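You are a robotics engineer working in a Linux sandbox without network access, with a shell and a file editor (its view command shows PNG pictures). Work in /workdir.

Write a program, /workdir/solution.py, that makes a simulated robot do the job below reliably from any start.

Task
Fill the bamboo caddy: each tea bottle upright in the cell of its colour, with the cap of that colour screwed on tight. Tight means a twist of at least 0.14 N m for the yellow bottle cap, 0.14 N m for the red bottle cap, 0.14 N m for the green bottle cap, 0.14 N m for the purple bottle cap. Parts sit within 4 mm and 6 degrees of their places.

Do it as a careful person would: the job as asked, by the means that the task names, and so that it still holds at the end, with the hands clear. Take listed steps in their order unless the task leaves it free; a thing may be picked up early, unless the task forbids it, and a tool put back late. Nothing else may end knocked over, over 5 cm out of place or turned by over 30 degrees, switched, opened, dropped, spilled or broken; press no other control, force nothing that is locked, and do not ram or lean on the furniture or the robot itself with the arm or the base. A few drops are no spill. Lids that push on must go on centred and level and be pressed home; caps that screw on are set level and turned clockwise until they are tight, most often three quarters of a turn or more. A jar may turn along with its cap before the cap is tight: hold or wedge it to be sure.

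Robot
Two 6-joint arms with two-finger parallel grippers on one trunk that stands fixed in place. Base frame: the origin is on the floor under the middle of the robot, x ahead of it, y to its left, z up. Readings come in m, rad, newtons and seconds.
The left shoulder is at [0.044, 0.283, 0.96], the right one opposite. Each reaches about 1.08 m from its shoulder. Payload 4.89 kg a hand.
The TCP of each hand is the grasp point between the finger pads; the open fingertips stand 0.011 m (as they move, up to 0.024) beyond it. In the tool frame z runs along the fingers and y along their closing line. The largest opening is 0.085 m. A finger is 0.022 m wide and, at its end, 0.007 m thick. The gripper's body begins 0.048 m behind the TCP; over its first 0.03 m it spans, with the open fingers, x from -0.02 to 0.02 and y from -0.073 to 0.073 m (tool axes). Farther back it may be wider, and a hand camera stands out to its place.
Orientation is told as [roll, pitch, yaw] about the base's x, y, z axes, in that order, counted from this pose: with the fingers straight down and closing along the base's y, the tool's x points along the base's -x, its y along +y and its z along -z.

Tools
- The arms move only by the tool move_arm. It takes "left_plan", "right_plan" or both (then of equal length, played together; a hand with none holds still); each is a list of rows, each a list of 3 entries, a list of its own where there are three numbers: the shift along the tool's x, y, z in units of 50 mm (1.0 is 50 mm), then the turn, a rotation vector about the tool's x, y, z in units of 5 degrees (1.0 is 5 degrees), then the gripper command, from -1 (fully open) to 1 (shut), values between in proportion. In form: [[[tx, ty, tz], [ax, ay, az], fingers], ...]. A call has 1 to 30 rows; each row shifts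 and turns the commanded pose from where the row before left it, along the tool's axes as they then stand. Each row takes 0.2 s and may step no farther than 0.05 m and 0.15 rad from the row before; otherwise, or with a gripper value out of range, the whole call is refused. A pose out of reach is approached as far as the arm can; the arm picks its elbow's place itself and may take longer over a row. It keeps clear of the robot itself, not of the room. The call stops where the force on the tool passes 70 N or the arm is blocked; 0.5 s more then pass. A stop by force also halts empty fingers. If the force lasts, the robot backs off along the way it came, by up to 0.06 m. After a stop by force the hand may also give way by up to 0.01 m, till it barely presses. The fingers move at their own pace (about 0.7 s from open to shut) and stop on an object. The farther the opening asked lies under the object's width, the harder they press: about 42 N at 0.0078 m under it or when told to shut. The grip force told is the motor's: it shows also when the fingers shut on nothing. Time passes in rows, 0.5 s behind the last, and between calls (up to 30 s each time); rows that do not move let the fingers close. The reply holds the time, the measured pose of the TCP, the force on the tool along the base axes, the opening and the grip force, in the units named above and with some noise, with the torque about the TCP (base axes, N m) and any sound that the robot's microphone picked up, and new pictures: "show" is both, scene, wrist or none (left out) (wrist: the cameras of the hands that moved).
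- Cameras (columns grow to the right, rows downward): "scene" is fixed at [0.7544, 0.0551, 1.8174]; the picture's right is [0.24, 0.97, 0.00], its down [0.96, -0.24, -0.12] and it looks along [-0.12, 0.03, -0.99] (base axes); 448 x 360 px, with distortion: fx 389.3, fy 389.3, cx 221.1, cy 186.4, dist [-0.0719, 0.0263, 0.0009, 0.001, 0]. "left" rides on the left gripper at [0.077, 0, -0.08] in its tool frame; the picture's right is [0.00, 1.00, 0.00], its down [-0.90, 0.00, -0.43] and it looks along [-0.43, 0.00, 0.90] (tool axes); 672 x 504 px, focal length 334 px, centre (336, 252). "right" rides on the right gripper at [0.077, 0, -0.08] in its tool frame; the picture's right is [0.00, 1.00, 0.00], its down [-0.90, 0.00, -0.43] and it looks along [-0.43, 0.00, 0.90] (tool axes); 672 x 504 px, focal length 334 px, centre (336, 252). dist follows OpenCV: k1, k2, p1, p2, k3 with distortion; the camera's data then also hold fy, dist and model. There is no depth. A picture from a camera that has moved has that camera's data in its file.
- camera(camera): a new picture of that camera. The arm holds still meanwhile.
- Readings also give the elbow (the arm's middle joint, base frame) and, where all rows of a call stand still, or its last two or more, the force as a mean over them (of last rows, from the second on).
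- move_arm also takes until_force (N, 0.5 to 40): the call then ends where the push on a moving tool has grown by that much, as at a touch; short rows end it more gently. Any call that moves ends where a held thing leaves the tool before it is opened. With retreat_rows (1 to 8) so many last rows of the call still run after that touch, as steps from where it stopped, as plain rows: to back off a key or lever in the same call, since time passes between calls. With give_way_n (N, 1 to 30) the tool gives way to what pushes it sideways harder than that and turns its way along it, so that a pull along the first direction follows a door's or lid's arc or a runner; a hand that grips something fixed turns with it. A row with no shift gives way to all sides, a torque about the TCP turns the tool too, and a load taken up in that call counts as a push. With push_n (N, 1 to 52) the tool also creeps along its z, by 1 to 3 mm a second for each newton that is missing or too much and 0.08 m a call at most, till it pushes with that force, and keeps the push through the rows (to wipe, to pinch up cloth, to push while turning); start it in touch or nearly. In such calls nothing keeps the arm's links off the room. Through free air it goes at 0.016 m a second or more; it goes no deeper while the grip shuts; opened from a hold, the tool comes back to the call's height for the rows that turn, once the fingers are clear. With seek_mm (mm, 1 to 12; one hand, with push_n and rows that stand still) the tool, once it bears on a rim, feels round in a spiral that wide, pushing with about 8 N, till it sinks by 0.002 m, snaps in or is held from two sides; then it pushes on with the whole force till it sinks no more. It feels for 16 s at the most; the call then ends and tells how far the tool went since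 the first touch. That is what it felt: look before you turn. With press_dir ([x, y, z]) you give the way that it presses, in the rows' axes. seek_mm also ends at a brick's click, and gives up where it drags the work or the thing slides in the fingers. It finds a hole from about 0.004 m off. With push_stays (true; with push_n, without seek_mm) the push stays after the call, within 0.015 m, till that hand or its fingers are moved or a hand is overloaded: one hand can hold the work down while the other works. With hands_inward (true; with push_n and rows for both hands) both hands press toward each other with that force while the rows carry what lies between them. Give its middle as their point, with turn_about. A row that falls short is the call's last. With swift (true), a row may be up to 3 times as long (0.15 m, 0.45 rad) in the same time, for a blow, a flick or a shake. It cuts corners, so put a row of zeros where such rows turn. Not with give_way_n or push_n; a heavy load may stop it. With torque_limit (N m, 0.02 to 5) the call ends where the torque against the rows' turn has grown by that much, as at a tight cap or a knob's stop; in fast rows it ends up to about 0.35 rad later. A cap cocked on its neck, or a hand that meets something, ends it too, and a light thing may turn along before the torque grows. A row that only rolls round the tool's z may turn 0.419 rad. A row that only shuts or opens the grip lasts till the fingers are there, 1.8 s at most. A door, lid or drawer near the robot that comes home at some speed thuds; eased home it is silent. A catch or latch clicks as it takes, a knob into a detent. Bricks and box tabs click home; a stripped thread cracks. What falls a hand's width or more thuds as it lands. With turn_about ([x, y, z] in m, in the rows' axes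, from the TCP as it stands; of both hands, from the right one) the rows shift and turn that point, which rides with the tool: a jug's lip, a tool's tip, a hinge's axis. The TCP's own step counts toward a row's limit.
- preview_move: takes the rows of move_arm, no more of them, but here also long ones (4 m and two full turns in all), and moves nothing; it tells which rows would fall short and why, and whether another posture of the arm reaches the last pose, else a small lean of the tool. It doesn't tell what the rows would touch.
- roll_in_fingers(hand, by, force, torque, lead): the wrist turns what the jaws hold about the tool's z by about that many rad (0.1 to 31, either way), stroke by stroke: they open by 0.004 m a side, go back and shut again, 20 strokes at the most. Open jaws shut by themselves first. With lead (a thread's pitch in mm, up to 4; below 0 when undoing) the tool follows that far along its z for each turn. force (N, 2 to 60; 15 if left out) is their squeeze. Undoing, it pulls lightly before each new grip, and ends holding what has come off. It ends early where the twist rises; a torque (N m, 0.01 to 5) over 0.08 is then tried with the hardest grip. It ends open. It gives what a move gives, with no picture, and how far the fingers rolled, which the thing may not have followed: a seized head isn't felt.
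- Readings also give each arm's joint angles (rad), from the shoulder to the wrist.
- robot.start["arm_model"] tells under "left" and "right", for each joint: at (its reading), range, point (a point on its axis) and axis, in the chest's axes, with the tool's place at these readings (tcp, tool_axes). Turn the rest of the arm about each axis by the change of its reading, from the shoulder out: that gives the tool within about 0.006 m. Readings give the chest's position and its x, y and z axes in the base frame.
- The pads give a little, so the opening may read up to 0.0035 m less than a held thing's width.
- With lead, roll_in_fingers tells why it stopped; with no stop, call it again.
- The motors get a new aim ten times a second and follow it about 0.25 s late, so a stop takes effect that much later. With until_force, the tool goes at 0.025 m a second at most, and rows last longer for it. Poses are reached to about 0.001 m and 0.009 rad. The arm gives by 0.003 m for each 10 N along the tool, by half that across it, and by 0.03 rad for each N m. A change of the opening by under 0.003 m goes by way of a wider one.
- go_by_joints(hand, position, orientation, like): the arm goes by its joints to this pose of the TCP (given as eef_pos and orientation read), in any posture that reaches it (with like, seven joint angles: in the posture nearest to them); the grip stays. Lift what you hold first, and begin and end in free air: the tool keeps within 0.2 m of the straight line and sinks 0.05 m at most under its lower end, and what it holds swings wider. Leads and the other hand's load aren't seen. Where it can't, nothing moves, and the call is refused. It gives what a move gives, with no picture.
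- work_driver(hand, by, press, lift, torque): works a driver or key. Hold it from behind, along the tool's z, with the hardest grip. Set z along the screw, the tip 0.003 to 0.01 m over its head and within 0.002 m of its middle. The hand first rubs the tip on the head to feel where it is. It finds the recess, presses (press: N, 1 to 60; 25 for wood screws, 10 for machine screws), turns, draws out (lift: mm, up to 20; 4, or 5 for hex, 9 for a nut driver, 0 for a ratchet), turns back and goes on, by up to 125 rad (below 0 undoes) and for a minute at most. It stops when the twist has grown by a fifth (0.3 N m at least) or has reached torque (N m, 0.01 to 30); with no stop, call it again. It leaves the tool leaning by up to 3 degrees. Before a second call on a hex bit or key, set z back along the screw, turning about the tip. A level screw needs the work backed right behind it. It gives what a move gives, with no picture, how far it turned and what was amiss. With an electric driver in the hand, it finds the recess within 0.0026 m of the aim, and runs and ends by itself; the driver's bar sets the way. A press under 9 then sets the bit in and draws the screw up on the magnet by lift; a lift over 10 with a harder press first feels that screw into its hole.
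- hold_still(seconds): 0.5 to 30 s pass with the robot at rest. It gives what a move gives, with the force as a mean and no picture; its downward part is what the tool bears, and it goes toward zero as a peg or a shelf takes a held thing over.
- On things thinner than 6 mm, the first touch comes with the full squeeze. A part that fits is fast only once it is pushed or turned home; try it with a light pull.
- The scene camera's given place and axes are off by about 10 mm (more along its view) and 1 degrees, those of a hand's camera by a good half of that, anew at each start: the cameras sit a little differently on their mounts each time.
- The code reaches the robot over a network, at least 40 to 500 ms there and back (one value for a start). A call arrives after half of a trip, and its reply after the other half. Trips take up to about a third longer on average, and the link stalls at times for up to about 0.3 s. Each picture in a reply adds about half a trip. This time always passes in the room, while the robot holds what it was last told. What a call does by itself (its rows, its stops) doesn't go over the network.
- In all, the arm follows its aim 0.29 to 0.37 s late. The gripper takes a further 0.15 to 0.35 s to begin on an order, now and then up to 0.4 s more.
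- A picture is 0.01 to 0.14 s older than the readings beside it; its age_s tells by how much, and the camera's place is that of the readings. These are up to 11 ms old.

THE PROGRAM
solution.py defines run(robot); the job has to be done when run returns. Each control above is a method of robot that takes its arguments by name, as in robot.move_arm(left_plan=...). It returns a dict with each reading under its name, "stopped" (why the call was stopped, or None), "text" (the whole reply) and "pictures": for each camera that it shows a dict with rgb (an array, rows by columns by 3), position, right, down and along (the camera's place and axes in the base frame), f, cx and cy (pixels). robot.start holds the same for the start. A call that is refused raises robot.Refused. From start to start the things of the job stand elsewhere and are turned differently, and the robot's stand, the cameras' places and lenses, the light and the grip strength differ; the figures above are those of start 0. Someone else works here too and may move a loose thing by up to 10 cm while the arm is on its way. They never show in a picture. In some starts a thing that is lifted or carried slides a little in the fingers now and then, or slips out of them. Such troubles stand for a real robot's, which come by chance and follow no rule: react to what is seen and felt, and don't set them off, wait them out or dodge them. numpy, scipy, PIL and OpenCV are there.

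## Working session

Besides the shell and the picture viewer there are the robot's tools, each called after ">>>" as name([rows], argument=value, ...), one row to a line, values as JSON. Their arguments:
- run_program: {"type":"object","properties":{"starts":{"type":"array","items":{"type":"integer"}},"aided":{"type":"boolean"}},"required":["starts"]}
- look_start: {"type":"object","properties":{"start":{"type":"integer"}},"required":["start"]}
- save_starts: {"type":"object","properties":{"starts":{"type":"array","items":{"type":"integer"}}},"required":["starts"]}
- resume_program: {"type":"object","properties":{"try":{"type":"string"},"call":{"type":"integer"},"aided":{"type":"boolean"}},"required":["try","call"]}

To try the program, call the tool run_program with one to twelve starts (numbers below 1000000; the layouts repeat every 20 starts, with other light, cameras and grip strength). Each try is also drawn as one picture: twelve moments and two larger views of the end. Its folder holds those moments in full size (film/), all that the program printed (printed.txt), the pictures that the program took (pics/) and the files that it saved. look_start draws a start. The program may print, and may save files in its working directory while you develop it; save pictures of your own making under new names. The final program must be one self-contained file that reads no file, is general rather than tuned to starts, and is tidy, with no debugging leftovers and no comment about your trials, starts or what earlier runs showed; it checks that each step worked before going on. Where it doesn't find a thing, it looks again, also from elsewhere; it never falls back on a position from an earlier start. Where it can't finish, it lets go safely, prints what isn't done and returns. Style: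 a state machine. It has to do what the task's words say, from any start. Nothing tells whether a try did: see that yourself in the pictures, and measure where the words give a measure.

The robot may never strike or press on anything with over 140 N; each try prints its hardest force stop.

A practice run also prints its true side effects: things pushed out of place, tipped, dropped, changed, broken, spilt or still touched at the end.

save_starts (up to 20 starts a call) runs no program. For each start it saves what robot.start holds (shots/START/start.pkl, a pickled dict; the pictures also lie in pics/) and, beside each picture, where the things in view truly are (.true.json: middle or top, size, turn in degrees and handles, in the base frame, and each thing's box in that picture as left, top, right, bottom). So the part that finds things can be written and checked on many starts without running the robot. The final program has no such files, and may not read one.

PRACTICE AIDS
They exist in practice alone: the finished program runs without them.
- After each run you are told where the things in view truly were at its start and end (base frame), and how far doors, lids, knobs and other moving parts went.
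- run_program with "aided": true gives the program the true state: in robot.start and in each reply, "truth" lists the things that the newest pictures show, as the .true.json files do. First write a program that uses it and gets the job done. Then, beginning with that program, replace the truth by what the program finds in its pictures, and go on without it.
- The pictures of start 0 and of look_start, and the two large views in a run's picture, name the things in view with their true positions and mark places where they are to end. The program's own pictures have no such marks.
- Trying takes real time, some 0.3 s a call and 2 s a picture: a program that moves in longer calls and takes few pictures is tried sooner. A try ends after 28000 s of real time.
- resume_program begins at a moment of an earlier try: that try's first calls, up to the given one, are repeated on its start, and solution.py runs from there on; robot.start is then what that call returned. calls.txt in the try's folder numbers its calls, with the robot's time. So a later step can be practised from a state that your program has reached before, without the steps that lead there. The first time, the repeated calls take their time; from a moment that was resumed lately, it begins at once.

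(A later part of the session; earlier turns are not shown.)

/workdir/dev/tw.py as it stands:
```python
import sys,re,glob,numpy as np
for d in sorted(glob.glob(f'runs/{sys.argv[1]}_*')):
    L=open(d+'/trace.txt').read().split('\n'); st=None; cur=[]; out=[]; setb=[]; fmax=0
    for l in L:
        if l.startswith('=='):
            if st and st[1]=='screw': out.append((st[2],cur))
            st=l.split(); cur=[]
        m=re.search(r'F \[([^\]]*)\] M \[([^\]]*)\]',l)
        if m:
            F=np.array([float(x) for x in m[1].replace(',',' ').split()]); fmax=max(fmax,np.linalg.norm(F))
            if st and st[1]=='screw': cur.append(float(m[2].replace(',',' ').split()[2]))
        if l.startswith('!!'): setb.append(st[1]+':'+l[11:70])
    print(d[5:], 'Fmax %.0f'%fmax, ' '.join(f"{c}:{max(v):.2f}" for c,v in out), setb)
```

>>> run_program(starts=[144,145,146,147,148,149,150,151,152,153,154,156], aided=false)

```text
start 144: the program ran to its end; ended at 600 s after 206 calls; force stops 0; side effects: none; picture: runs/021_start144/film.png
truly, at the start (base frame, m): bamboo bottle caddy middle [0.747, 0.037, 0.826], turned -133.0 degrees; chrysanthemum tea bottle middle [0.835, 0.327, 0.872], turned -78.0 degrees; hawthorn tea bottle middle [0.747, 0.403, 0.872], turned -105.0 degrees; mint tea bottle middle [0.766, 0.323, 0.872], turned 7.0 degrees; mulberry tea bottle middle [0.824, 0.412, 0.872], turned -86.0 degrees; yellow bottle cap middle [0.741, -0.152, 0.817], turned -90.0 degrees; red bottle cap middle [0.817, -0.228, 0.817], turned -90.0 degrees; green bottle cap middle [0.834, -0.165, 0.818], turned 77.0 degrees; purple bottle cap middle [0.741, -0.228, 0.817], turned -90.0 degrees; bottle board middle [0.782, 0.363, 0.805], turned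 -82.0 degrees; cap board middle [0.779, -0.19, 0.805], turned -90.0 degrees
truly, at the end (base frame, m): bamboo bottle caddy middle [0.747, 0.037, 0.826], turned -134.0 degrees; chrysanthemum tea bottle middle [0.817, 0.111, 0.874], turned -46.0 degrees; hawthorn tea bottle middle [0.77, 0.062, 0.874], turned -137.0 degrees; mint tea bottle middle [0.724, 0.012, 0.874], turned 43.0 degrees; mulberry tea bottle middle [0.677, -0.037, 0.874], turned -47.0 degrees; yellow bottle cap middle [0.817, 0.111, 0.932], turned -30.0 degrees; red bottle cap middle [0.77, 0.062, 0.933], turned -29.0 degrees; green bottle cap middle [0.724, 0.012, 0.933], turned 134.0 degrees; purple bottle cap middle [0.677, -0.037, 0.933], turned -15.0 degrees
truly, parts that move: kitchen scale tare button slides from 0 (shut) to 2 (open) mm: -0 at the start, -0 to -0 on the way, -0 at the end; kettle switch turns from 0 (shut) to 14 (open) degrees: 0 at the start, 0 to 0 on the way, 0 at the end; kettle lid turns from 0 (shut) to 82 (open) degrees: -0 at the start, -0 to -0 on the way, -0 at the end
All four bottles stand in their cells with their caps tight.

start 145: the program ran to its end; ended at 586 s after 201 calls; force stops 0; side effects: none; picture: runs/021_start145/film.png
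truly, at the start (base frame, m): bamboo bottle caddy middle [0.744, 0.076, 0.826], turned -48.0 degrees; chrysanthemum tea bottle middle [0.789, 0.292, 0.874], turned -12.0 degrees; hawthorn tea bottle middle [0.708, 0.412, 0.872], turned -105.0 degrees; mint tea bottle middle [0.691, 0.328, 0.872], turned -97.0 degrees; mulberry tea bottle middle [0.802, 0.393, 0.872], turned -105.0 degrees; yellow bottle cap middle [0.701, -0.12, 0.818], turned 151.0 degrees; red bottle cap middle [0.759, -0.207, 0.817], turned -44.0 degrees; green bottle cap middle [0.766, -0.134, 0.817], turned -89.0 degrees; purple bottle cap middle [0.692, -0.212, 0.817], turned -89.0 degrees; bottle board middle [0.746, 0.36, 0.805], turned -101.0 degrees; cap board middle [0.729, -0.173, 0.805], turned -89.0 degrees
truly, at the end (base frame, m): bamboo bottle caddy middle [0.744, 0.076, 0.826], turned -48.0 degrees; chrysanthemum tea bottle middle [0.676, 0.152, 0.874], turned -51.0 degrees; hawthorn tea bottle middle [0.722, 0.102, 0.874], turned 129.0 degrees; mint tea bottle middle [0.767, 0.051, 0.874], turned -141.0 degrees; mulberry tea bottle middle [0.812, 0.0, 0.874], turned -141.0 degrees; yellow bottle cap middle [0.676, 0.152, 0.933], turned -138.0 degrees; red bottle cap middle [0.722, 0.102, 0.933], turned 39.0 degrees; green bottle cap middle [0.767, 0.051, 0.932], turned -28.0 degrees; purple bottle cap middle [0.812, 0.0, 0.933], turned -59.0 degrees; bottle board middle [0.746, 0.36, 0.805], turned -101.0 degrees
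truly, parts that move: kitchen scale tare button slides from 0 (shut) to 2 (open) mm: -0 at the start, -0 to -0 on the way, -0 at the end; kettle switch turns from 0 (shut) to 14 (open) degrees: 0 at the start, 0 to 0 on the way, 0 at the end
All four bottles stand in their cells with their caps tight.

start 146: the program ran to its end; ended at 706 s after 244 calls; force stops 0; side effects: none; picture: runs/021_start146/film.png
truly, at the start (base frame, m): bamboo bottle caddy middle [0.772, 0.065, 0.826], turned -72.0 degrees; chrysanthemum tea bottle middle [0.836, 0.303, 0.872], turned 14.0 degrees; hawthorn tea bottle middle [0.752, 0.361, 0.872], turned -81.0 degrees; mint tea bottle middle [0.772, 0.277, 0.872], turned -73.0 degrees; mulberry tea bottle middle [0.821, 0.384, 0.873], turned -31.0 degrees; yellow bottle cap middle [0.674, -0.137, 0.817], turned -87.0 degrees; red bottle cap middle [0.77, -0.223, 0.819], turned 90.0 degrees; green bottle cap middle [0.75, -0.134, 0.817], turned -87.0 degrees; purple bottle cap middle [0.688, -0.194, 0.817], turned 82.0 degrees; cap board middle [0.714, -0.173, 0.805], turned -87.0 degrees; bottle board middle [0.809, 0.33, 0.805], turned -77.0 degrees; kitchen scale tare button middle [0.914, -0.22, 0.819], slid to -0.0 (shut 0.0, open 0.002)
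truly, at the end (base frame, m): bamboo bottle caddy middle [0.772, 0.065, 0.826], turned -73.0 degrees; chrysanthemum tea bottle middle [0.741, 0.162, 0.874], turned -76.0 degrees; hawthorn tea bottle middle [0.762, 0.097, 0.874], turned -166.0 degrees; mint tea bottle middle [0.782, 0.032, 0.874], turned -76.0 degrees; mulberry tea bottle middle [0.803, -0.033, 0.874], turned -76.0 degrees; yellow bottle cap middle [0.741, 0.162, 0.933], turned -28.0 degrees; red bottle cap middle [0.762, 0.097, 0.933], turned 168.0 degrees; green bottle cap middle [0.782, 0.032, 0.933], turned -27.0 degrees; purple bottle cap middle [0.803, -0.033, 0.932], turned 133.0 degrees
truly, parts that move: kitchen scale tare button slides from 0 (shut) to 2 (open) mm: -0 at the start, -0 to -0 on the way, -0 at the end; kettle switch turns from 0 (shut) to 14 (open) degrees: 0 at the start, 0 to 0 on the way, 0 at the end; kettle lid turns from 0 (shut) to 82 (open) degrees: -0 at the start, -0 to -0 on the way, -0 at the end
All four bottles stand in their cells with their caps tight.

start 147: the program ran to its end; ended at 557 s after 187 calls; force stops 0; side effects: none; picture: runs/021_start147/film.png
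truly, at the start (base frame, m): bamboo bottle caddy middle [0.688, 0.006, 0.826], turned -98.0 degrees; chrysanthemum tea bottle middle [0.722, 0.278, 0.872], turned -148.0 degrees; hawthorn tea bottle middle [0.593, 0.328, 0.872], turned -76.0 degrees; mint tea bottle middle [0.619, 0.246, 0.872], turned -68.0 degrees; mulberry tea bottle middle [0.684, 0.357, 0.872], turned -76.0 degrees; yellow bottle cap middle [0.647, -0.178, 0.819], turned -3.0 degrees; red bottle cap middle [0.727, -0.278, 0.817], turned -95.0 degrees; green bottle cap middle [0.734, -0.202, 0.817], turned -95.0 degrees; purple bottle cap middle [0.666, -0.244, 0.817], turned 88.0 degrees; cap board middle [0.693, -0.237, 0.805], turned -95.0 degrees; bottle board middle [0.652, 0.302, 0.805], turned -72.0 degrees; kitchen scale tare button middle [0.814, -0.27, 0.819], slid to -0.0 (shut 0.0, open 0.002)
truly, at the end (base frame, m): bamboo bottle caddy middle [0.688, 0.006, 0.826], turned -98.0 degrees; chrysanthemum tea bottle middle [0.702, 0.107, 0.874], turned 169.0 degrees; hawthorn tea bottle middle [0.693, 0.04, 0.874], turned 169.0 degrees; mint tea bottle middle [0.684, -0.027, 0.874], turned -101.0 degrees; mulberry tea bottle middle [0.675, -0.095, 0.874], turned 169.0 degrees; yellow bottle cap middle [0.702, 0.107, 0.933], turned 34.0 degrees; red bottle cap middle [0.693, 0.04, 0.932], turned -19.0 degrees; green bottle cap middle [0.684, -0.027, 0.932], turned -21.0 degrees; purple bottle cap middle [0.675, -0.095, 0.933], turned 160.0 degrees; bottle board middle [0.652, 0.302, 0.805], turned -72.0 degrees; cap board middle [0.693, -0.237, 0.805], turned -95.0 degrees
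truly, parts that move: kitchen scale tare button slides from 0 (shut) to 2 (open) mm: -0 at the start, -0 to -0 on the way, -0 at the end; kettle switch turns from 0 (shut) to 14 (open) degrees: 0 at the start, 0 to 0 on the way, 0 at the end
All four bottles stand in their cells with their caps tight.

start 148: the program ran to its end; ended at 650 s after 228 calls; force stops 0; side effects: none; picture: runs/021_start148/film.png
truly, at the start (base frame, m): bamboo bottle caddy middle [0.801, 0.057, 0.826], turned -99.0 degrees; chrysanthemum tea bottle middle [0.822, 0.283, 0.872], turned -105.0 degrees; hawthorn tea bottle middle [0.758, 0.364, 0.873], turned 150.0 degrees; mint tea bottle middle [0.73, 0.269, 0.872], turned -86.0 degrees; mulberry tea bottle middle [0.832, 0.367, 0.873], turned 89.0 degrees; yellow bottle cap middle [0.686, -0.156, 0.817], turned -142.0 degrees; red bottle cap middle [0.782, -0.229, 0.818], turned 108.0 degrees; green bottle cap middle [0.769, -0.151, 0.817], turned -93.0 degrees; purple bottle cap middle [0.69, -0.223, 0.817], turned -93.0 degrees; cap board middle [0.73, -0.187, 0.805], turned -93.0 degrees; bottle board middle [0.778, 0.312, 0.805], turned -90.0 degrees
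truly, at the end (base frame, m): bamboo bottle caddy middle [0.801, 0.057, 0.826], turned -99.0 degrees; chrysanthemum tea bottle middle [0.817, 0.157, 0.874], turned 79.0 degrees; hawthorn tea bottle middle [0.807, 0.09, 0.874], turned 78.0 degrees; mint tea bottle middle [0.796, 0.023, 0.874], turned 168.0 degrees; mulberry tea bottle middle [0.786, -0.044, 0.874], turned -11.0 degrees; yellow bottle cap middle [0.817, 0.157, 0.933], turned -70.0 degrees; red bottle cap middle [0.807, 0.09, 0.932], turned 146.0 degrees; green bottle cap middle [0.796, 0.023, 0.932], turned -37.0 degrees; purple bottle cap middle [0.786, -0.044, 0.933], turned -23.0 degrees
truly, parts that move: kitchen scale tare button slides from 0 (shut) to 2 (open) mm: -0 at the start, -0 to -0 on the way, -0 at the end; kettle switch turns from 0 (shut) to 14 (open) degrees: 0 at the start, 0 to 0 on the way, 0 at the end
All four bottles stand in their cells with their caps tight.

start 149: the program ran to its end; ended at 604 s after 207 calls; force stops 0; side effects: none; picture: runs/021_start149/film.png
truly, at the start (base frame, m): bamboo bottle caddy middle [0.766, 0.088, 0.826], turned -84.0 degrees; chrysanthemum tea bottle middle [0.843, 0.331, 0.872], turned -75.0 degrees; hawthorn tea bottle middle [0.712, 0.378, 0.874], turned -82.0 degrees; mint tea bottle middle [0.749, 0.312, 0.872], turned -75.0 degrees; mulberry tea bottle middle [0.788, 0.4, 0.872], turned 158.0 degrees; yellow bottle cap middle [0.722, -0.129, 0.817], turned -98.0 degrees; red bottle cap middle [0.787, -0.214, 0.817], turned -98.0 degrees; green bottle cap middle [0.797, -0.139, 0.817], turned -98.0 degrees; purple bottle cap middle [0.724, -0.197, 0.817], turned -134.0 degrees; bottle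 board middle [0.788, 0.363, 0.805], turned -79.0 degrees; cap board middle [0.754, -0.172, 0.805], turned -98.0 degrees
truly, at the end (base frame, m): bamboo bottle caddy middle [0.766, 0.088, 0.826], turned -84.0 degrees; chrysanthemum tea bottle middle [0.755, 0.189, 0.874], turned -177.0 degrees; hawthorn tea bottle middle [0.762, 0.122, 0.874], turned -177.0 degrees; mint tea bottle middle [0.77, 0.054, 0.874], turned -87.0 degrees; mulberry tea bottle middle [0.777, -0.014, 0.874], turned 93.0 degrees; yellow bottle cap middle [0.755, 0.189, 0.933], turned -8.0 degrees; red bottle cap middle [0.762, 0.122, 0.933], turned 4.0 degrees; green bottle cap middle [0.77, 0.054, 0.933], turned -37.0 degrees; purple bottle cap middle [0.777, -0.014, 0.932], turned -82.0 degrees
truly, parts that move: kitchen scale tare button slides from 0 (shut) to 2 (open) mm: -0 at the start, -0 to -0 on the way, -0 at the end; kettle switch turns from 0 (shut) to 14 (open) degrees: 0 at the start, 0 to 0 on the way, 0 at the end
All four bottles stand in their cells with their caps tight.

start 150: the program ran to its end; ended at 755 s after 254 calls; force stops 0; side effects: none; picture: runs/021_start150/film.png
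truly, at the start (base frame, m): bamboo bottle caddy middle [0.843, -0.047, 0.826], turned -89.0 degrees; chrysanthemum tea bottle middle [0.875, 0.184, 0.874], turned -172.0 degrees; hawthorn tea bottle middle [0.772, 0.287, 0.872], turned -102.0 degrees; mint tea bottle middle [0.795, 0.197, 0.872], turned 30.0 degrees; mulberry tea bottle middle [0.885, 0.252, 0.873], turned -9.0 degrees; yellow bottle cap middle [0.714, -0.243, 0.817], turned -90.0 degrees; red bottle cap middle [0.79, -0.319, 0.817], turned -90.0 degrees; green bottle cap middle [0.79, -0.243, 0.817], turned -90.0 degrees; purple bottle cap middle [0.714, -0.319, 0.817], turned -90.0 degrees; cap board middle [0.752, -0.281, 0.805], turned -90.0 degrees
truly, at the end (base frame, m): bamboo bottle caddy middle [0.843, -0.047, 0.826], turned -89.0 degrees; chrysanthemum tea bottle middle [0.841, 0.055, 0.874], turned 178.0 degrees; hawthorn tea bottle middle [0.842, -0.013, 0.874], turned -2.0 degrees; mint tea bottle middle [0.843, -0.081, 0.874], turned -2.0 degrees; mulberry tea bottle middle [0.844, -0.149, 0.874], turned 88.0 degrees; yellow bottle cap middle [0.841, 0.055, 0.933], turned 0.0 degrees; red bottle cap middle [0.842, -0.013, 0.933], turned -19.0 degrees; green bottle cap middle [0.843, -0.081, 0.933], turned -35.0 degrees; purple bottle cap middle [0.844, -0.149, 0.933], turned -30.0 degrees
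truly, parts that move: kitchen scale tare button slides from 0 (shut) to 2 (open) mm: -0 at the start, -0 to -0 on the way, -0 at the end; kettle switch turns from 0 (shut) to 14 (open) degrees: 0 at the start, 0 to 0 on the way, 0 at the end
All four bottles stand in their cells with their caps tight.

start 151: the program ran to its end; ended at 522 s after 192 calls; force stops 0; side effects: none; picture: runs/021_start151/film.png
truly, at the start (base frame, m): bamboo bottle caddy middle [0.719, 0.042, 0.826], turned -96.0 degrees; chrysanthemum tea bottle middle [0.753, 0.278, 0.872], turned -83.0 degrees; hawthorn tea bottle middle [0.653, 0.359, 0.872], turned -91.0 degrees; mint tea bottle middle [0.677, 0.285, 0.872], turned -82.0 degrees; mulberry tea bottle middle [0.749, 0.364, 0.872], turned -91.0 degrees; yellow bottle cap middle [0.707, -0.165, 0.817], turned -89.0 degrees; red bottle cap middle [0.785, -0.239, 0.817], turned -89.0 degrees; green bottle cap middle [0.789, -0.172, 0.817], turned 129.0 degrees; purple bottle cap middle [0.709, -0.241, 0.817], turned -89.0 degrees; cap board middle [0.746, -0.202, 0.805], turned -89.0 degrees; bottle board middle [0.703, 0.319, 0.805], turned -87.0 degrees
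truly, at the end (base frame, m): bamboo bottle caddy middle [0.719, 0.042, 0.826], turned -97.0 degrees; chrysanthemum tea bottle middle [0.731, 0.144, 0.874], turned -99.0 degrees; hawthorn tea bottle middle [0.723, 0.076, 0.874], turned 80.0 degrees; mint tea bottle middle [0.715, 0.009, 0.874], turned 170.0 degrees; mulberry tea bottle middle [0.707, -0.059, 0.874], turned 170.0 degrees; yellow bottle cap middle [0.731, 0.144, 0.932], turned -21.0 degrees; red bottle cap middle [0.723, 0.076, 0.933], turned -40.0 degrees; green bottle cap middle [0.715, 0.009, 0.933], turned -172.0 degrees; purple bottle cap middle [0.707, -0.059, 0.932], turned -21.0 degrees; bottle board middle [0.703, 0.319, 0.805], turned -87.0 degrees
truly, parts that move: kitchen scale tare button slides from 0 (shut) to 2 (open) mm: -0 at the start, -0 to -0 on the way, -0 at the end; kettle switch turns from 0 (shut) to 14 (open) degrees: 0 at the start, 0 to 0 on the way, 0 at the end
All four bottles stand in their cells with their caps tight.

start 152: the program ran to its end; ended at 516 s after 189 calls; force stops 0; side effects: none; picture: runs/021_start152/film.png
truly, at the start (base frame, m): bamboo bottle caddy middle [0.783, 0.071, 0.826], turned -77.0 degrees; chrysanthemum tea bottle middle [0.785, 0.299, 0.872], turned -78.0 degrees; hawthorn tea bottle middle [0.734, 0.402, 0.872], turned -107.0 degrees; mint tea bottle middle [0.714, 0.319, 0.872], turned -99.0 degrees; mulberry tea bottle middle [0.802, 0.368, 0.872], turned -9.0 degrees; yellow bottle cap middle [0.72, -0.138, 0.817], turned -52.0 degrees; red bottle cap middle [0.79, -0.218, 0.817], turned -30.0 degrees; green bottle cap middle [0.792, -0.142, 0.817], turned -84.0 degrees; purple bottle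 cap middle [0.724, -0.225, 0.817], turned -84.0 degrees; cap board middle [0.758, -0.184, 0.805], turned -84.0 degrees; kitchen scale tare button middle [0.914, -0.22, 0.819], slid to -0.0 (shut 0.0, open 0.002); bottle board middle [0.77, 0.35, 0.805], turned -103.0 degrees; kitchen scale middle [1.0, -0.165, 0.809], turned -90.0 degrees
truly, at the end (base frame, m): bamboo bottle caddy middle [0.783, 0.071, 0.826], turned -77.0 degrees; chrysanthemum tea bottle middle [0.76, 0.17, 0.874], turned -170.0 degrees; hawthorn tea bottle middle [0.776, 0.104, 0.874], turned -170.0 degrees; mint tea bottle middle [0.791, 0.038, 0.874], turned -170.0 degrees; mulberry tea bottle middle [0.806, -0.029, 0.874], turned -170.0 degrees; yellow bottle cap middle [0.76, 0.17, 0.933], turned 24.0 degrees; red bottle cap middle [0.776, 0.104, 0.933], turned 52.0 degrees; green bottle cap middle [0.791, 0.038, 0.933], turned -24.0 degrees; purple bottle cap middle [0.806, -0.029, 0.933], turned -16.0 degrees
truly, parts that move: kitchen scale tare button slides from 0 (shut) to 2 (open) mm: -0 at the start, -0 to -0 on the way, -0 at the end; kettle switch turns from 0 (shut) to 14 (open) degrees: 0 at the start, 0 to 0 on the way, 0 at the end
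All four bottles stand in their cells with their caps tight.

start 153: the program ran to its end; ended at 958 s after 320 calls; force stops 0; side effects: none; picture: runs/021_start153/film.png
truly, at the start (base frame, m): bamboo bottle caddy middle [0.801, -0.025, 0.826], turned -94.0 degrees; chrysanthemum tea bottle middle [0.816, 0.211, 0.872], turned -122.0 degrees; hawthorn tea bottle middle [0.774, 0.31, 0.872], turned -11.0 degrees; mint tea bottle middle [0.721, 0.245, 0.872], turned -117.0 degrees; mulberry tea bottle middle [0.848, 0.269, 0.872], turned -125.0 degrees; yellow bottle cap middle [0.704, -0.242, 0.817], turned -81.0 degrees; red bottle cap middle [0.791, -0.305, 0.817], turned -81.0 degrees; green bottle cap middle [0.779, -0.23, 0.817], turned -81.0 degrees; purple bottle cap middle [0.706, -0.333, 0.819], turned 23.0 degrees; cap board middle [0.747, -0.274, 0.805], turned -81.0 degrees; bottle board middle [0.785, 0.257, 0.805], turned -121.0 degrees
truly, at the end (base frame, m): bamboo bottle caddy middle [0.803, -0.026, 0.826], turned -94.0 degrees; chrysanthemum tea bottle middle [0.809, 0.076, 0.874], turned 83.0 degrees; hawthorn tea bottle middle [0.805, 0.008, 0.874], turned -97.0 degrees; mint tea bottle middle [0.8, -0.06, 0.874], turned -97.0 degrees; mulberry tea bottle middle [0.796, -0.128, 0.874], turned 83.0 degrees; yellow bottle cap middle [0.809, 0.076, 0.933], turned 5.0 degrees; red bottle cap middle [0.805, 0.008, 0.933], turned -14.0 degrees; green bottle cap middle [0.8, -0.06, 0.933], turned -10.0 degrees; purple bottle cap middle [0.796, -0.128, 0.933], turned 24.0 degrees
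truly, parts that move: kitchen scale tare button slides from 0 (shut) to 2 (open) mm: -0 at the start, -0 to -0 on the way, -0 at the end; kettle switch turns from 0 (shut) to 14 (open) degrees: 0 at the start, 0 to 0 on the way, 0 at the end; kettle lid turns from 0 (shut) to 82 (open) degrees: -0 at the start, -0 to -0 on the way, -0 at the end
All four bottles stand in their cells with their caps tight.

start 154: the program ran to its end; ended at 770 s after 265 calls; force stops 0; side effects: none; picture: runs/021_start154/film.png
truly, at the start (base frame, m): bamboo bottle caddy middle [0.767, -0.096, 0.826], turned -95.0 degrees; chrysanthemum tea bottle middle [0.76, 0.165, 0.872], turned -70.0 degrees; hawthorn tea bottle middle [0.644, 0.221, 0.872], turned -78.0 degrees; mint tea bottle middle [0.668, 0.139, 0.872], turned -70.0 degrees; mulberry tea bottle middle [0.736, 0.248, 0.872], turned -78.0 degrees; yellow bottle cap middle [0.672, -0.307, 0.817], turned -86.0 degrees; red bottle cap middle [0.754, -0.377, 0.817], turned -86.0 degrees; green bottle cap middle [0.748, -0.301, 0.817], turned -86.0 degrees; purple bottle cap middle [0.692, -0.391, 0.817], turned -26.0 degrees; bottle board middle [0.702, 0.193, 0.805], turned -74.0 degrees; cap board middle [0.713, -0.342, 0.805], turned -86.0 degrees
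truly, at the end (base frame, m): bamboo bottle caddy middle [0.767, -0.096, 0.826], turned -95.0 degrees; chrysanthemum tea bottle middle [0.776, 0.005, 0.874], turned -98.0 degrees; hawthorn tea bottle middle [0.77, -0.063, 0.874], turned -98.0 degrees; mint tea bottle middle [0.764, -0.13, 0.874], turned -8.0 degrees; mulberry tea bottle middle [0.758, -0.198, 0.874], turned -8.0 degrees; yellow bottle cap middle [0.776, 0.005, 0.932], turned -31.0 degrees; red bottle cap middle [0.77, -0.063, 0.933], turned 0.0 degrees; green bottle cap middle [0.764, -0.13, 0.933], turned -19.0 degrees; purple bottle cap middle [0.758, -0.198, 0.933], turned 51.0 degrees; cap board middle [0.713, -0.342, 0.805], turned -86.0 degrees
truly, parts that move: kitchen scale tare button slides from 0 (shut) to 2 (open) mm: -0 at the start, -0 to -0 on the way, -0 at the end; kettle switch turns from 0 (shut) to 14 (open) degrees: 0 at the start, 0 to 0 on the way, 0 at the end; kettle lid turns from 0 (shut) to 82 (open) degrees: -0 at the start, -0 to -0 on the way, -0 at the end
All four bottles stand in their cells with their caps tight.

start 156: the program ran to its end; ended at 552 s after 202 calls; force stops 0; side effects: none; picture: runs/021_start156/film.png
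truly, at the start (base frame, m): bamboo bottle caddy middle [0.709, 0.104, 0.826], turned -85.0 degrees; chrysanthemum tea bottle middle [0.718, 0.328, 0.872], turned -86.0 degrees; hawthorn tea bottle middle [0.601, 0.406, 0.874], turned -102.0 degrees; mint tea bottle middle [0.603, 0.322, 0.874], turned 133.0 degrees; mulberry tea bottle middle [0.734, 0.423, 0.873], turned 171.0 degrees; yellow bottle cap middle [0.576, -0.099, 0.817], turned -94.0 degrees; red bottle cap middle [0.647, -0.18, 0.817], turned -94.0 degrees; green bottle cap middle [0.667, -0.09, 0.819], turned -5.0 degrees; purple bottle cap middle [0.57, -0.158, 0.817], turned 67.0 degrees; cap board middle [0.611, -0.14, 0.805], turned -94.0 degrees; bottle board middle [0.67, 0.371, 0.805], turned -90.0 degrees; kitchen scale tare button middle [0.814, -0.17, 0.819], slid to -0.0 (shut 0.0, open 0.002); kitchen scale middle [0.9, -0.115, 0.809], turned -90.0 degrees
truly, at the end (base frame, m): bamboo bottle caddy middle [0.71, 0.104, 0.826], turned -85.0 degrees; chrysanthemum tea bottle middle [0.7, 0.206, 0.874], turned -178.0 degrees; hawthorn tea bottle middle [0.707, 0.138, 0.874], turned -177.0 degrees; mint tea bottle middle [0.713, 0.07, 0.874], turned 2.0 degrees; mulberry tea bottle middle [0.719, 0.003, 0.874], turned 92.0 degrees; yellow bottle cap middle [0.7, 0.206, 0.933], turned -15.0 degrees; red bottle cap middle [0.707, 0.138, 0.932], turned -27.0 degrees; green bottle cap middle [0.713, 0.07, 0.932], turned 59.0 degrees; purple bottle cap middle [0.719, 0.003, 0.933], turned 126.0 degrees; bottle board middle [0.67, 0.371, 0.805], turned -90.0 degrees
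truly, parts that move: kitchen scale tare button slides from 0 (shut) to 2 (open) mm: -0 at the start, -0 to -0 on the way, -0 at the end; kettle switch turns from 0 (shut) to 14 (open) degrees: 0 at the start, 0 to 0 on the way, 0 at the end; kettle lid turns from 0 (shut) to 82 (open) degrees: -0 at the start, -0 to -0 on the way, -0 at the end
All four bottles stand in their cells with their caps tight.
```

```bash
cd /workdir && python dev/tw.py 021; dev/st.sh 021_start153 90 | cut -c1-1800; cat dev/st.sh dev/ctx.sh
```

```text
021_start144 Fmax 8 yellow:0.22 red:0.23 purple:0.22 green:0.22 []
021_start145 Fmax 7 yellow:0.21 red:0.21 purple:0.21 green:0.27 ['grasp:the fingers did not close on the green cap']
021_start146 Fmax 7 green:0.22 red:0.26 purple:0.23 yellow:0.21 ['grasp:the yellow cap slipped out']
021_start147 Fmax 8 red:0.23 purple:0.22 green:0.21 yellow:0.26 []
021_start148 Fmax 7 yellow:0.21 red:0.24 green:0.25 purple:0.23 ['set_down:the red cap slipped out']
021_start149 Fmax 7 yellow:0.22 green:0.24 red:0.21 purple:0.25 ['grasp:the yellow bottle slipped out']
021_start150 Fmax 7 red:0.21 purple:0.26 yellow:0.22 green:0.23 ['set_down:the red bottle slipped out', 'grasp:the green cap is not seen where it was', 'seat:the green cap has shifted in the fingers']
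021_start151 Fmax 8 yellow:0.25 red:0.24 purple:0.22 green:0.22 []
021_start152 Fmax 7 yellow:0.22 green:0.24 purple:0.25 red:0.23 []
021_start153 Fmax 7 red:0.25 purple:0.23 green:0.21 yellow:0.24 ['grasp:the purple bottle slipped out', 'set_down:the hand did not find bare table', 'grasp:the red bottle slipped out', 'grasp:the purple bottle slipped out', 'insert:the purple bottle slipped out', 'grasp:the yellow cap is not seen where it was', 'seat:the purple cap has shifted in the fingers']
021_start154 Fmax 7 green:0.24 yellow:0.25 purple:0.21 red:0.22 ['set_down:the purple bottle slipped out']
021_start156 Fmax 6 green:0.25 red:0.23 purple:0.21 yellow:0.21 ['grasp:the yellow cap is not seen where it was']

50 yellowB: locate grasp insert
85 purpleB: locate grasp set_down locate grasp [124:!! purpleB slipped out] locate
139 greenB: locate grasp set_down [161:!! hand did not find bare table] set_down locate grasp insert
217 redB: locate grasp [231:!! redB slipped out] locate grasp insert
273 purpleB: locate grasp set_down locate turn_over locate grasp [352:!! purpleB slipped out] locate grasp insert [380:!! purpleB slipped out] locate locate grasp insert
429 redC: locate grasp seat screw
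480 yellowC: locate grasp [489:!! yellowC is not seen where it was]
495 purpleC: locate grasp seat [517:!! purpleC has shifted in the fingers] set_down locate grasp seat screw
585 greenC: locate grasp seat screw
634 yellowC: locate grasp set_down locate grasp seat screw
716 None: inspect finish report
#!/bin/bash
# compact state list: st.sh run [max]
grep -n "^==\|^!!\|TEST" /workdir/runs/$1/trace.txt | grep -v "== choose\|== recover\|== deliver\|calibrate\|survey\|take_stock" | head -${2:-200} | sed -e 's/== //; s/ bottle/B/; s/ cap/C/; s/ left$//; s/ right$//; s/!! SETBACK the/!!/; s/Setback in [a-z]*: //' | awk -F: '{split($2,a," "); if ($2 ~ /^(!!|TEST)/) printf " [%s:%s]",$1,$2; else {if (a[2]!=p) printf "\n%s %s:",$1,a[2]; p=a[2]; printf " %s",a[1]}}END{print ""}'
#!/bin/bash
# usage: ctx.sh run pattern before after
grep -n -B${3:-6} -A${4:-12} -m${5:-9} "$2" /workdir/runs/$1/trace.txt | sed -e "s/'show': 'wrist'//; s/{} //; s/\[ */[/g; s/  */ /g" | cut -c1-${W:-200}
```

```bash
cd /workdir && dev/ctx.sh 021_start145 "did not close" 16 22 1; echo; dev/ctx.sh 021_start153 "bare table" 10 10 1; echo; dev/ctx.sh 021_start150 "has shifted" 16 18 1
```

```text
246- 310.3 r n7 [0.6762, 0.1523, 1.0178] [0.003, -0.004, 0.11] F [0.5, 0.3, -0.4] M [-0.01, 0.01, -0.02] w 0.0579 
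247- picture 45
248- fit yellow cap 0.69 at [0.6757 0.1524 0.9333] tilt 0.0
249-== choose yellow cap right
250-== locate green cap right
251- 315.1 r n12 [0.7947, -0.1276, 1.0011] [0.002, 0.002, 0.21] F [0.1, 0.6, -1.1] M [0.01, -0.01, -0.01] w 0.0667 
252- picture 46
253- find purple cap 0.56 at [0.6911 -0.2137 0.8145] tilt 0.5
254- find green cap 1.0 at [0.7667 -0.1334 0.8154] tilt 0.7
255-== grasp green cap right
256- 317.9 r n4 [0.7653, -0.134, 0.9745] [0.002, 0.002, 0.256] F [-0.6, -0.3, 0.4] M [0.02, -0.02, -0.02] w 0.059 
257- 323.9 r n25 {, 'until_force': 6} [0.7658, -0.1342, 0.8587] [0.002, 0.002, 0.256] F [0.1, 0.3, 0.4] M [0.05, -0.01, -0.01] w 0.059 
258- picture 47
259- fit green cap 1.0 at [0.7658 -0.134 0.8171] tilt 0.2
260- 326.4 r n5 {'until_force': 6} [0.766, -0.1337, 0.8325] [0.002, 0.002, 0.256] F [-1.1, -1.1, -0.8] M [0.02, 0.01, -0.04] w 0.059 
261- 328.9 r n1 [0.766, -0.1338, 0.8326] [0.002, 0.002, 0.256] F [0.1, -0.4, 0.6] M [0.06, -0.03, 0.01] w 0.0001 
262:!! SETBACK the fingers did not close on the green cap
263-Setback in grasp: the fingers did not close on the green cap
264-== recover green cap right
265- 330.5 r n1 [0.766, -0.1338, 0.8326] [0.002, 0.002, 0.256] F [-0.2, 0.3, 0.0] M [0.03, 0.01, 0.0] w 0.0169 
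266- 333.7 r n11 [0.7644, -0.1348, 0.9915] [0.002, 0.002, 0.256] F [-0.2, 0.0, -0.1] M [0.02, -0.03, -0.01] w 0.0169 
267-== choose green cap right
268-== locate red cap right
269- 337.4 r n6 [0.786, -0.205, 1.0017] [-0.002, -0.007, 0.119] F [-0.7, 0.4, -0.2] M [-0.02, -0.01, 0.0] w 0.0663 
270- picture 48
271- find green cap 0.92 at [0.7055 -0.1614 0.8151] tilt 1.0
272- find red cap 0.97 at [0.7598 -0.2068 0.8148] tilt 1.0
273-== grasp red cap right
274- 340.7 r n4 [0.7601, -0.2069, 0.975] [0.002, -0.002, 0.002] F [-0.5, -0.2, -0.1] M [-0.01, -0.01, 0.01] w 0.0584 
275- 346.7 r n25 {, 'until_force': 6} [0.76, -0.2065, 0.8597] [0.002, -0.002, 0.002] F [0.0, 0.0, 0.5] M [-0.01, 0.0, 0.0] w 0.0584 
276- picture 49
277- fit red cap 0.99 at [0.7589 -0.2068 0.8171] tilt 0.3
278- 348.3 r n1 [0.7585, -0.2067, 0.8618] [0.002, -0.002, 0.002] F [0.7, 0.8, -0.3] M [0.01, -0.01, -0.02] w 0.0584 
279- 350.5 r n6 {'until_force': 6} [0.7579, -0.2066, 0.8352] [0.002, -0.002, 0.002] F [0.6, -0.7, 0.4] M [-0.03, 0.0, 0.0] w 0.0584 
280- 352.7 r n1 [0.7579, -0.207, 0.8351] [-0.002, 0.0, 0.002] F [0.0, -0.2, 0.4] M [0.01, 0.0, -0.06] w 0.0409 
281- 355.6 r n10 [0.7589, -0.2065, 0.991] [-0.002, 0.0, 0.002] F [0.1, 0.7, -0.7] M [-0.01, -0.02, -0.01] w 0.0409 
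282- picture 50
283- grip True [-0.001 0.0001 0.0269] [0.1 -0.2 0. ] at [0.7599 -0.2065 0.9731] tilt 0.2
284-== deliver red cap right

151- 180.2 l n1 [0.7217, 0.2451, 0.8968] [-0.002, 0.0, 1.098] F [-0.1, -0.4, 0.1] M [-0.04, -0.02, -0.04] w 0.0481 
152- 183.1 l n10 [0.722, 0.2452, 1.0454] [-0.002, 0.0, 1.098] F [-0.1, -0.3, -1.7] M [0.03, 0.0, -0.03] w 0.0481 
153- picture 31
154- grip True [0.0005 0.0002 0.0887] [0.2 0.2 -0. ] at [0.722 0.245 1.0207] tilt 0.2
155-== deliver green bottle left
156-== set_down green bottle left
157- 188.2 l n16 [0.6893, 0.0792, 1.0438] [0.0, -0.005, -0.462] F [-0.1, 0.3, -2.1] M [-0.02, 0.02, 0.01] w 0.0481 
158- picture 32
159- grip True [0.0003 -0.0003 0.0889] [0. 0.3 -0. ] at [0.6892 0.0789 1.0189] tilt 0.0
160- 198.0 l n29 {'until_force': 4} [0.6894, 0.0785, 0.9034] [0.0, -0.005, -0.471] F [0.2, 0.1, -1.9] M [-0.02, 0.01, 0.01] w 0.0481 stopped in row 29 (left hand): the force on the tool changed by as 
161:!! SETBACK the hand did not find bare table
162-Setback in set_down: the hand did not find bare table
163-== recover green bottle left
164- 201.0 l n11 [0.6893, 0.0789, 1.0446] [0.0, -0.005, -0.471] F [-0.3, 0.5, -2.3] M [0.02, 0.04, 0.02] w 0.0481 
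165-== deliver green bottle left
166-== set_down green bottle left
167- 204.5 l n9 [0.6643, -0.1134, 1.0453] [0.0, -0.005, -0.471] F [-0.3, -0.6, -2.7] M [-0.02, 0.0, -0.01] w 0.0481 
168- picture 33
169- grip True [0.0007 -0.0001 0.1027] [0. 0.5 -0. ] at [0.6642 -0.1135 1.0066] tilt 0.2
170- 211.0 l n27 {'until_force': 4} [0.6659, -0.1136, 0.9152] [0.0, -0.005, -0.471] F [0.0, -0.4, -2.4] M [0.0, 0.0, -0.03] w 0.0481 
171- 213.0 l n9 {'until_force': 4} [0.6651, -0.1131, 0.9032] [0.0, -0.005, -0.471] F [1.2, 1.0, -2.4] M [0.01, 0.0, -0.03] w 0.0481 stopped in row 7 (left hand): the force on the tool changed by as mu

478-== grasp green cap right
479- 632.2 r n7 [0.7057, -0.2339, 0.9748] [-0.002, -0.005, -0.002] F [0.0, -0.8, -0.3] M [0.02, 0.02, -0.01] w 0.0579 
480- 637.9 r n24 {, 'until_force': 6} [0.7055, -0.2342, 0.8622] [-0.002, -0.005, -0.002] F [0.6, 0.2, -0.4] M [0.01, 0.0, -0.03] w 0.0579 
481- picture 87
482- fit green cap 0.99 at [0.705 -0.2337 0.8174] tilt 0.7
483- 640.1 r n6 {'until_force': 6} [0.7057, -0.2344, 0.8353] [0.0, -0.005, -0.002] F [-1.2, -0.3, 0.3] M [-0.04, 0.01, -0.01] w 0.0579 
484- 642.5 r n1 [0.7056, -0.2341, 0.8352] [-0.002, -0.005, -0.002] F [-0.1, 0.8, 0.2] M [-0.04, 0.03, 0.0] w 0.0405 
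485- 645.3 r n10 [0.7046, -0.2335, 0.9903] [-0.004, 0.0, -0.002] F [0.2, 0.4, 0.0] M [0.0, -0.02, 0.04] w 0.0405 
486- picture 88
487- grip True [0.0004 0.0004 0.0269] [0.5 0.4 -0. ] at [0.7043 -0.2333 0.9724] tilt 0.5
488-== deliver green cap right
489-== seat green cap right
490- 648.7 r n12 [0.8431, -0.0806, 1.0194] [0.002, 0.002, 1.053] F [-0.4, -0.7, 0.8] M [0.03, 0.0, -0.01] w 0.0388 
491- picture 89
492- fit green bottle 0.69 at [0.8437 -0.0808 0.8739] tilt 0.1
493- grip True [0.0001 0.0006 -0.0157] [0.4 0.2 -0. ] at [0.8426 -0.0803 1.0441] tilt 0.6
494:!! SETBACK the green cap has shifted in the fingers
495-Setback in seat: the green cap has shifted in the fingers
496-== recover green cap right
497- 651.5 r n2 [0.8432, -0.0807, 1.0194] [0.0, 0.002, 1.053] F [0.0, 0.3, 0.6] M [-0.01, 0.01, 0.01] w 0.0391 
498-== deliver green cap right
499-== set_down green cap right
500- 654.8 r n9 [0.7156, -0.0003, 0.9903] [-0.009, -0.005, 0.414] F [-0.5, -0.6, -0.6] M [-0.01, 0.02, -0.02] w 0.0391 
501- picture 90
502- grip True [0.0001 0.0006 -0.0161] [0.3 -0. 0. ] at [0.7151 0.0003 1.0154] tilt 0.4
503- 663.4 r n30 {'until_force': 4} [0.7165, -0.001, 0.8403] [-0.007, 0.004, 0.414] F [-0.3, 0.3, -0.5] M [0.03, 0.01, 0.02] w 0.0401 
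504- 665.3 r n9 {'until_force': 4} [0.7167, -0.0014, 0.8203] [-0.007, 0.004, 0.414] F [1.2, -1.1, 0.3] M [-0.04, -0.01, -0.02] w 0.0401 stopped in row 6 (right hand): the force on the tool changed by 
505- 666.9 r n1 [0.7166, -0.0013, 0.8203] [-0.007, 0.004, 0.414] F [0.3, -0.3, 0.8] M [0.01, -0.03, -0.02] w 0.0572 
506- 670.0 r n11 [0.7167, -0.0013, 0.9898] [-0.007, 0.004, 0.414] F [0.5, -0.5, -0.8] M [-0.03, 0.0, -0.01] w 0.0572 
507- picture 91
508-== locate green cap right
509- 672.4 r n5 [0.7408, 0.0098, 0.9958] [0.002, 0.002, 0.395] F [0.2, 0.7, 0.0] M [-0.03, 0.0, 0.02] w 0.0665 
510- picture 92
511- find green cap 1.0 at [0.7139 -0.0059 0.8136] tilt 1.7
512- 675.4 r n8 [0.7154, 0.0732, 0.9899] [-0.45, -0.002, 0.396] F [0.8, 0.0, 0.2] M [-0.01, -0.01, 0.0] w 0.0665 
```

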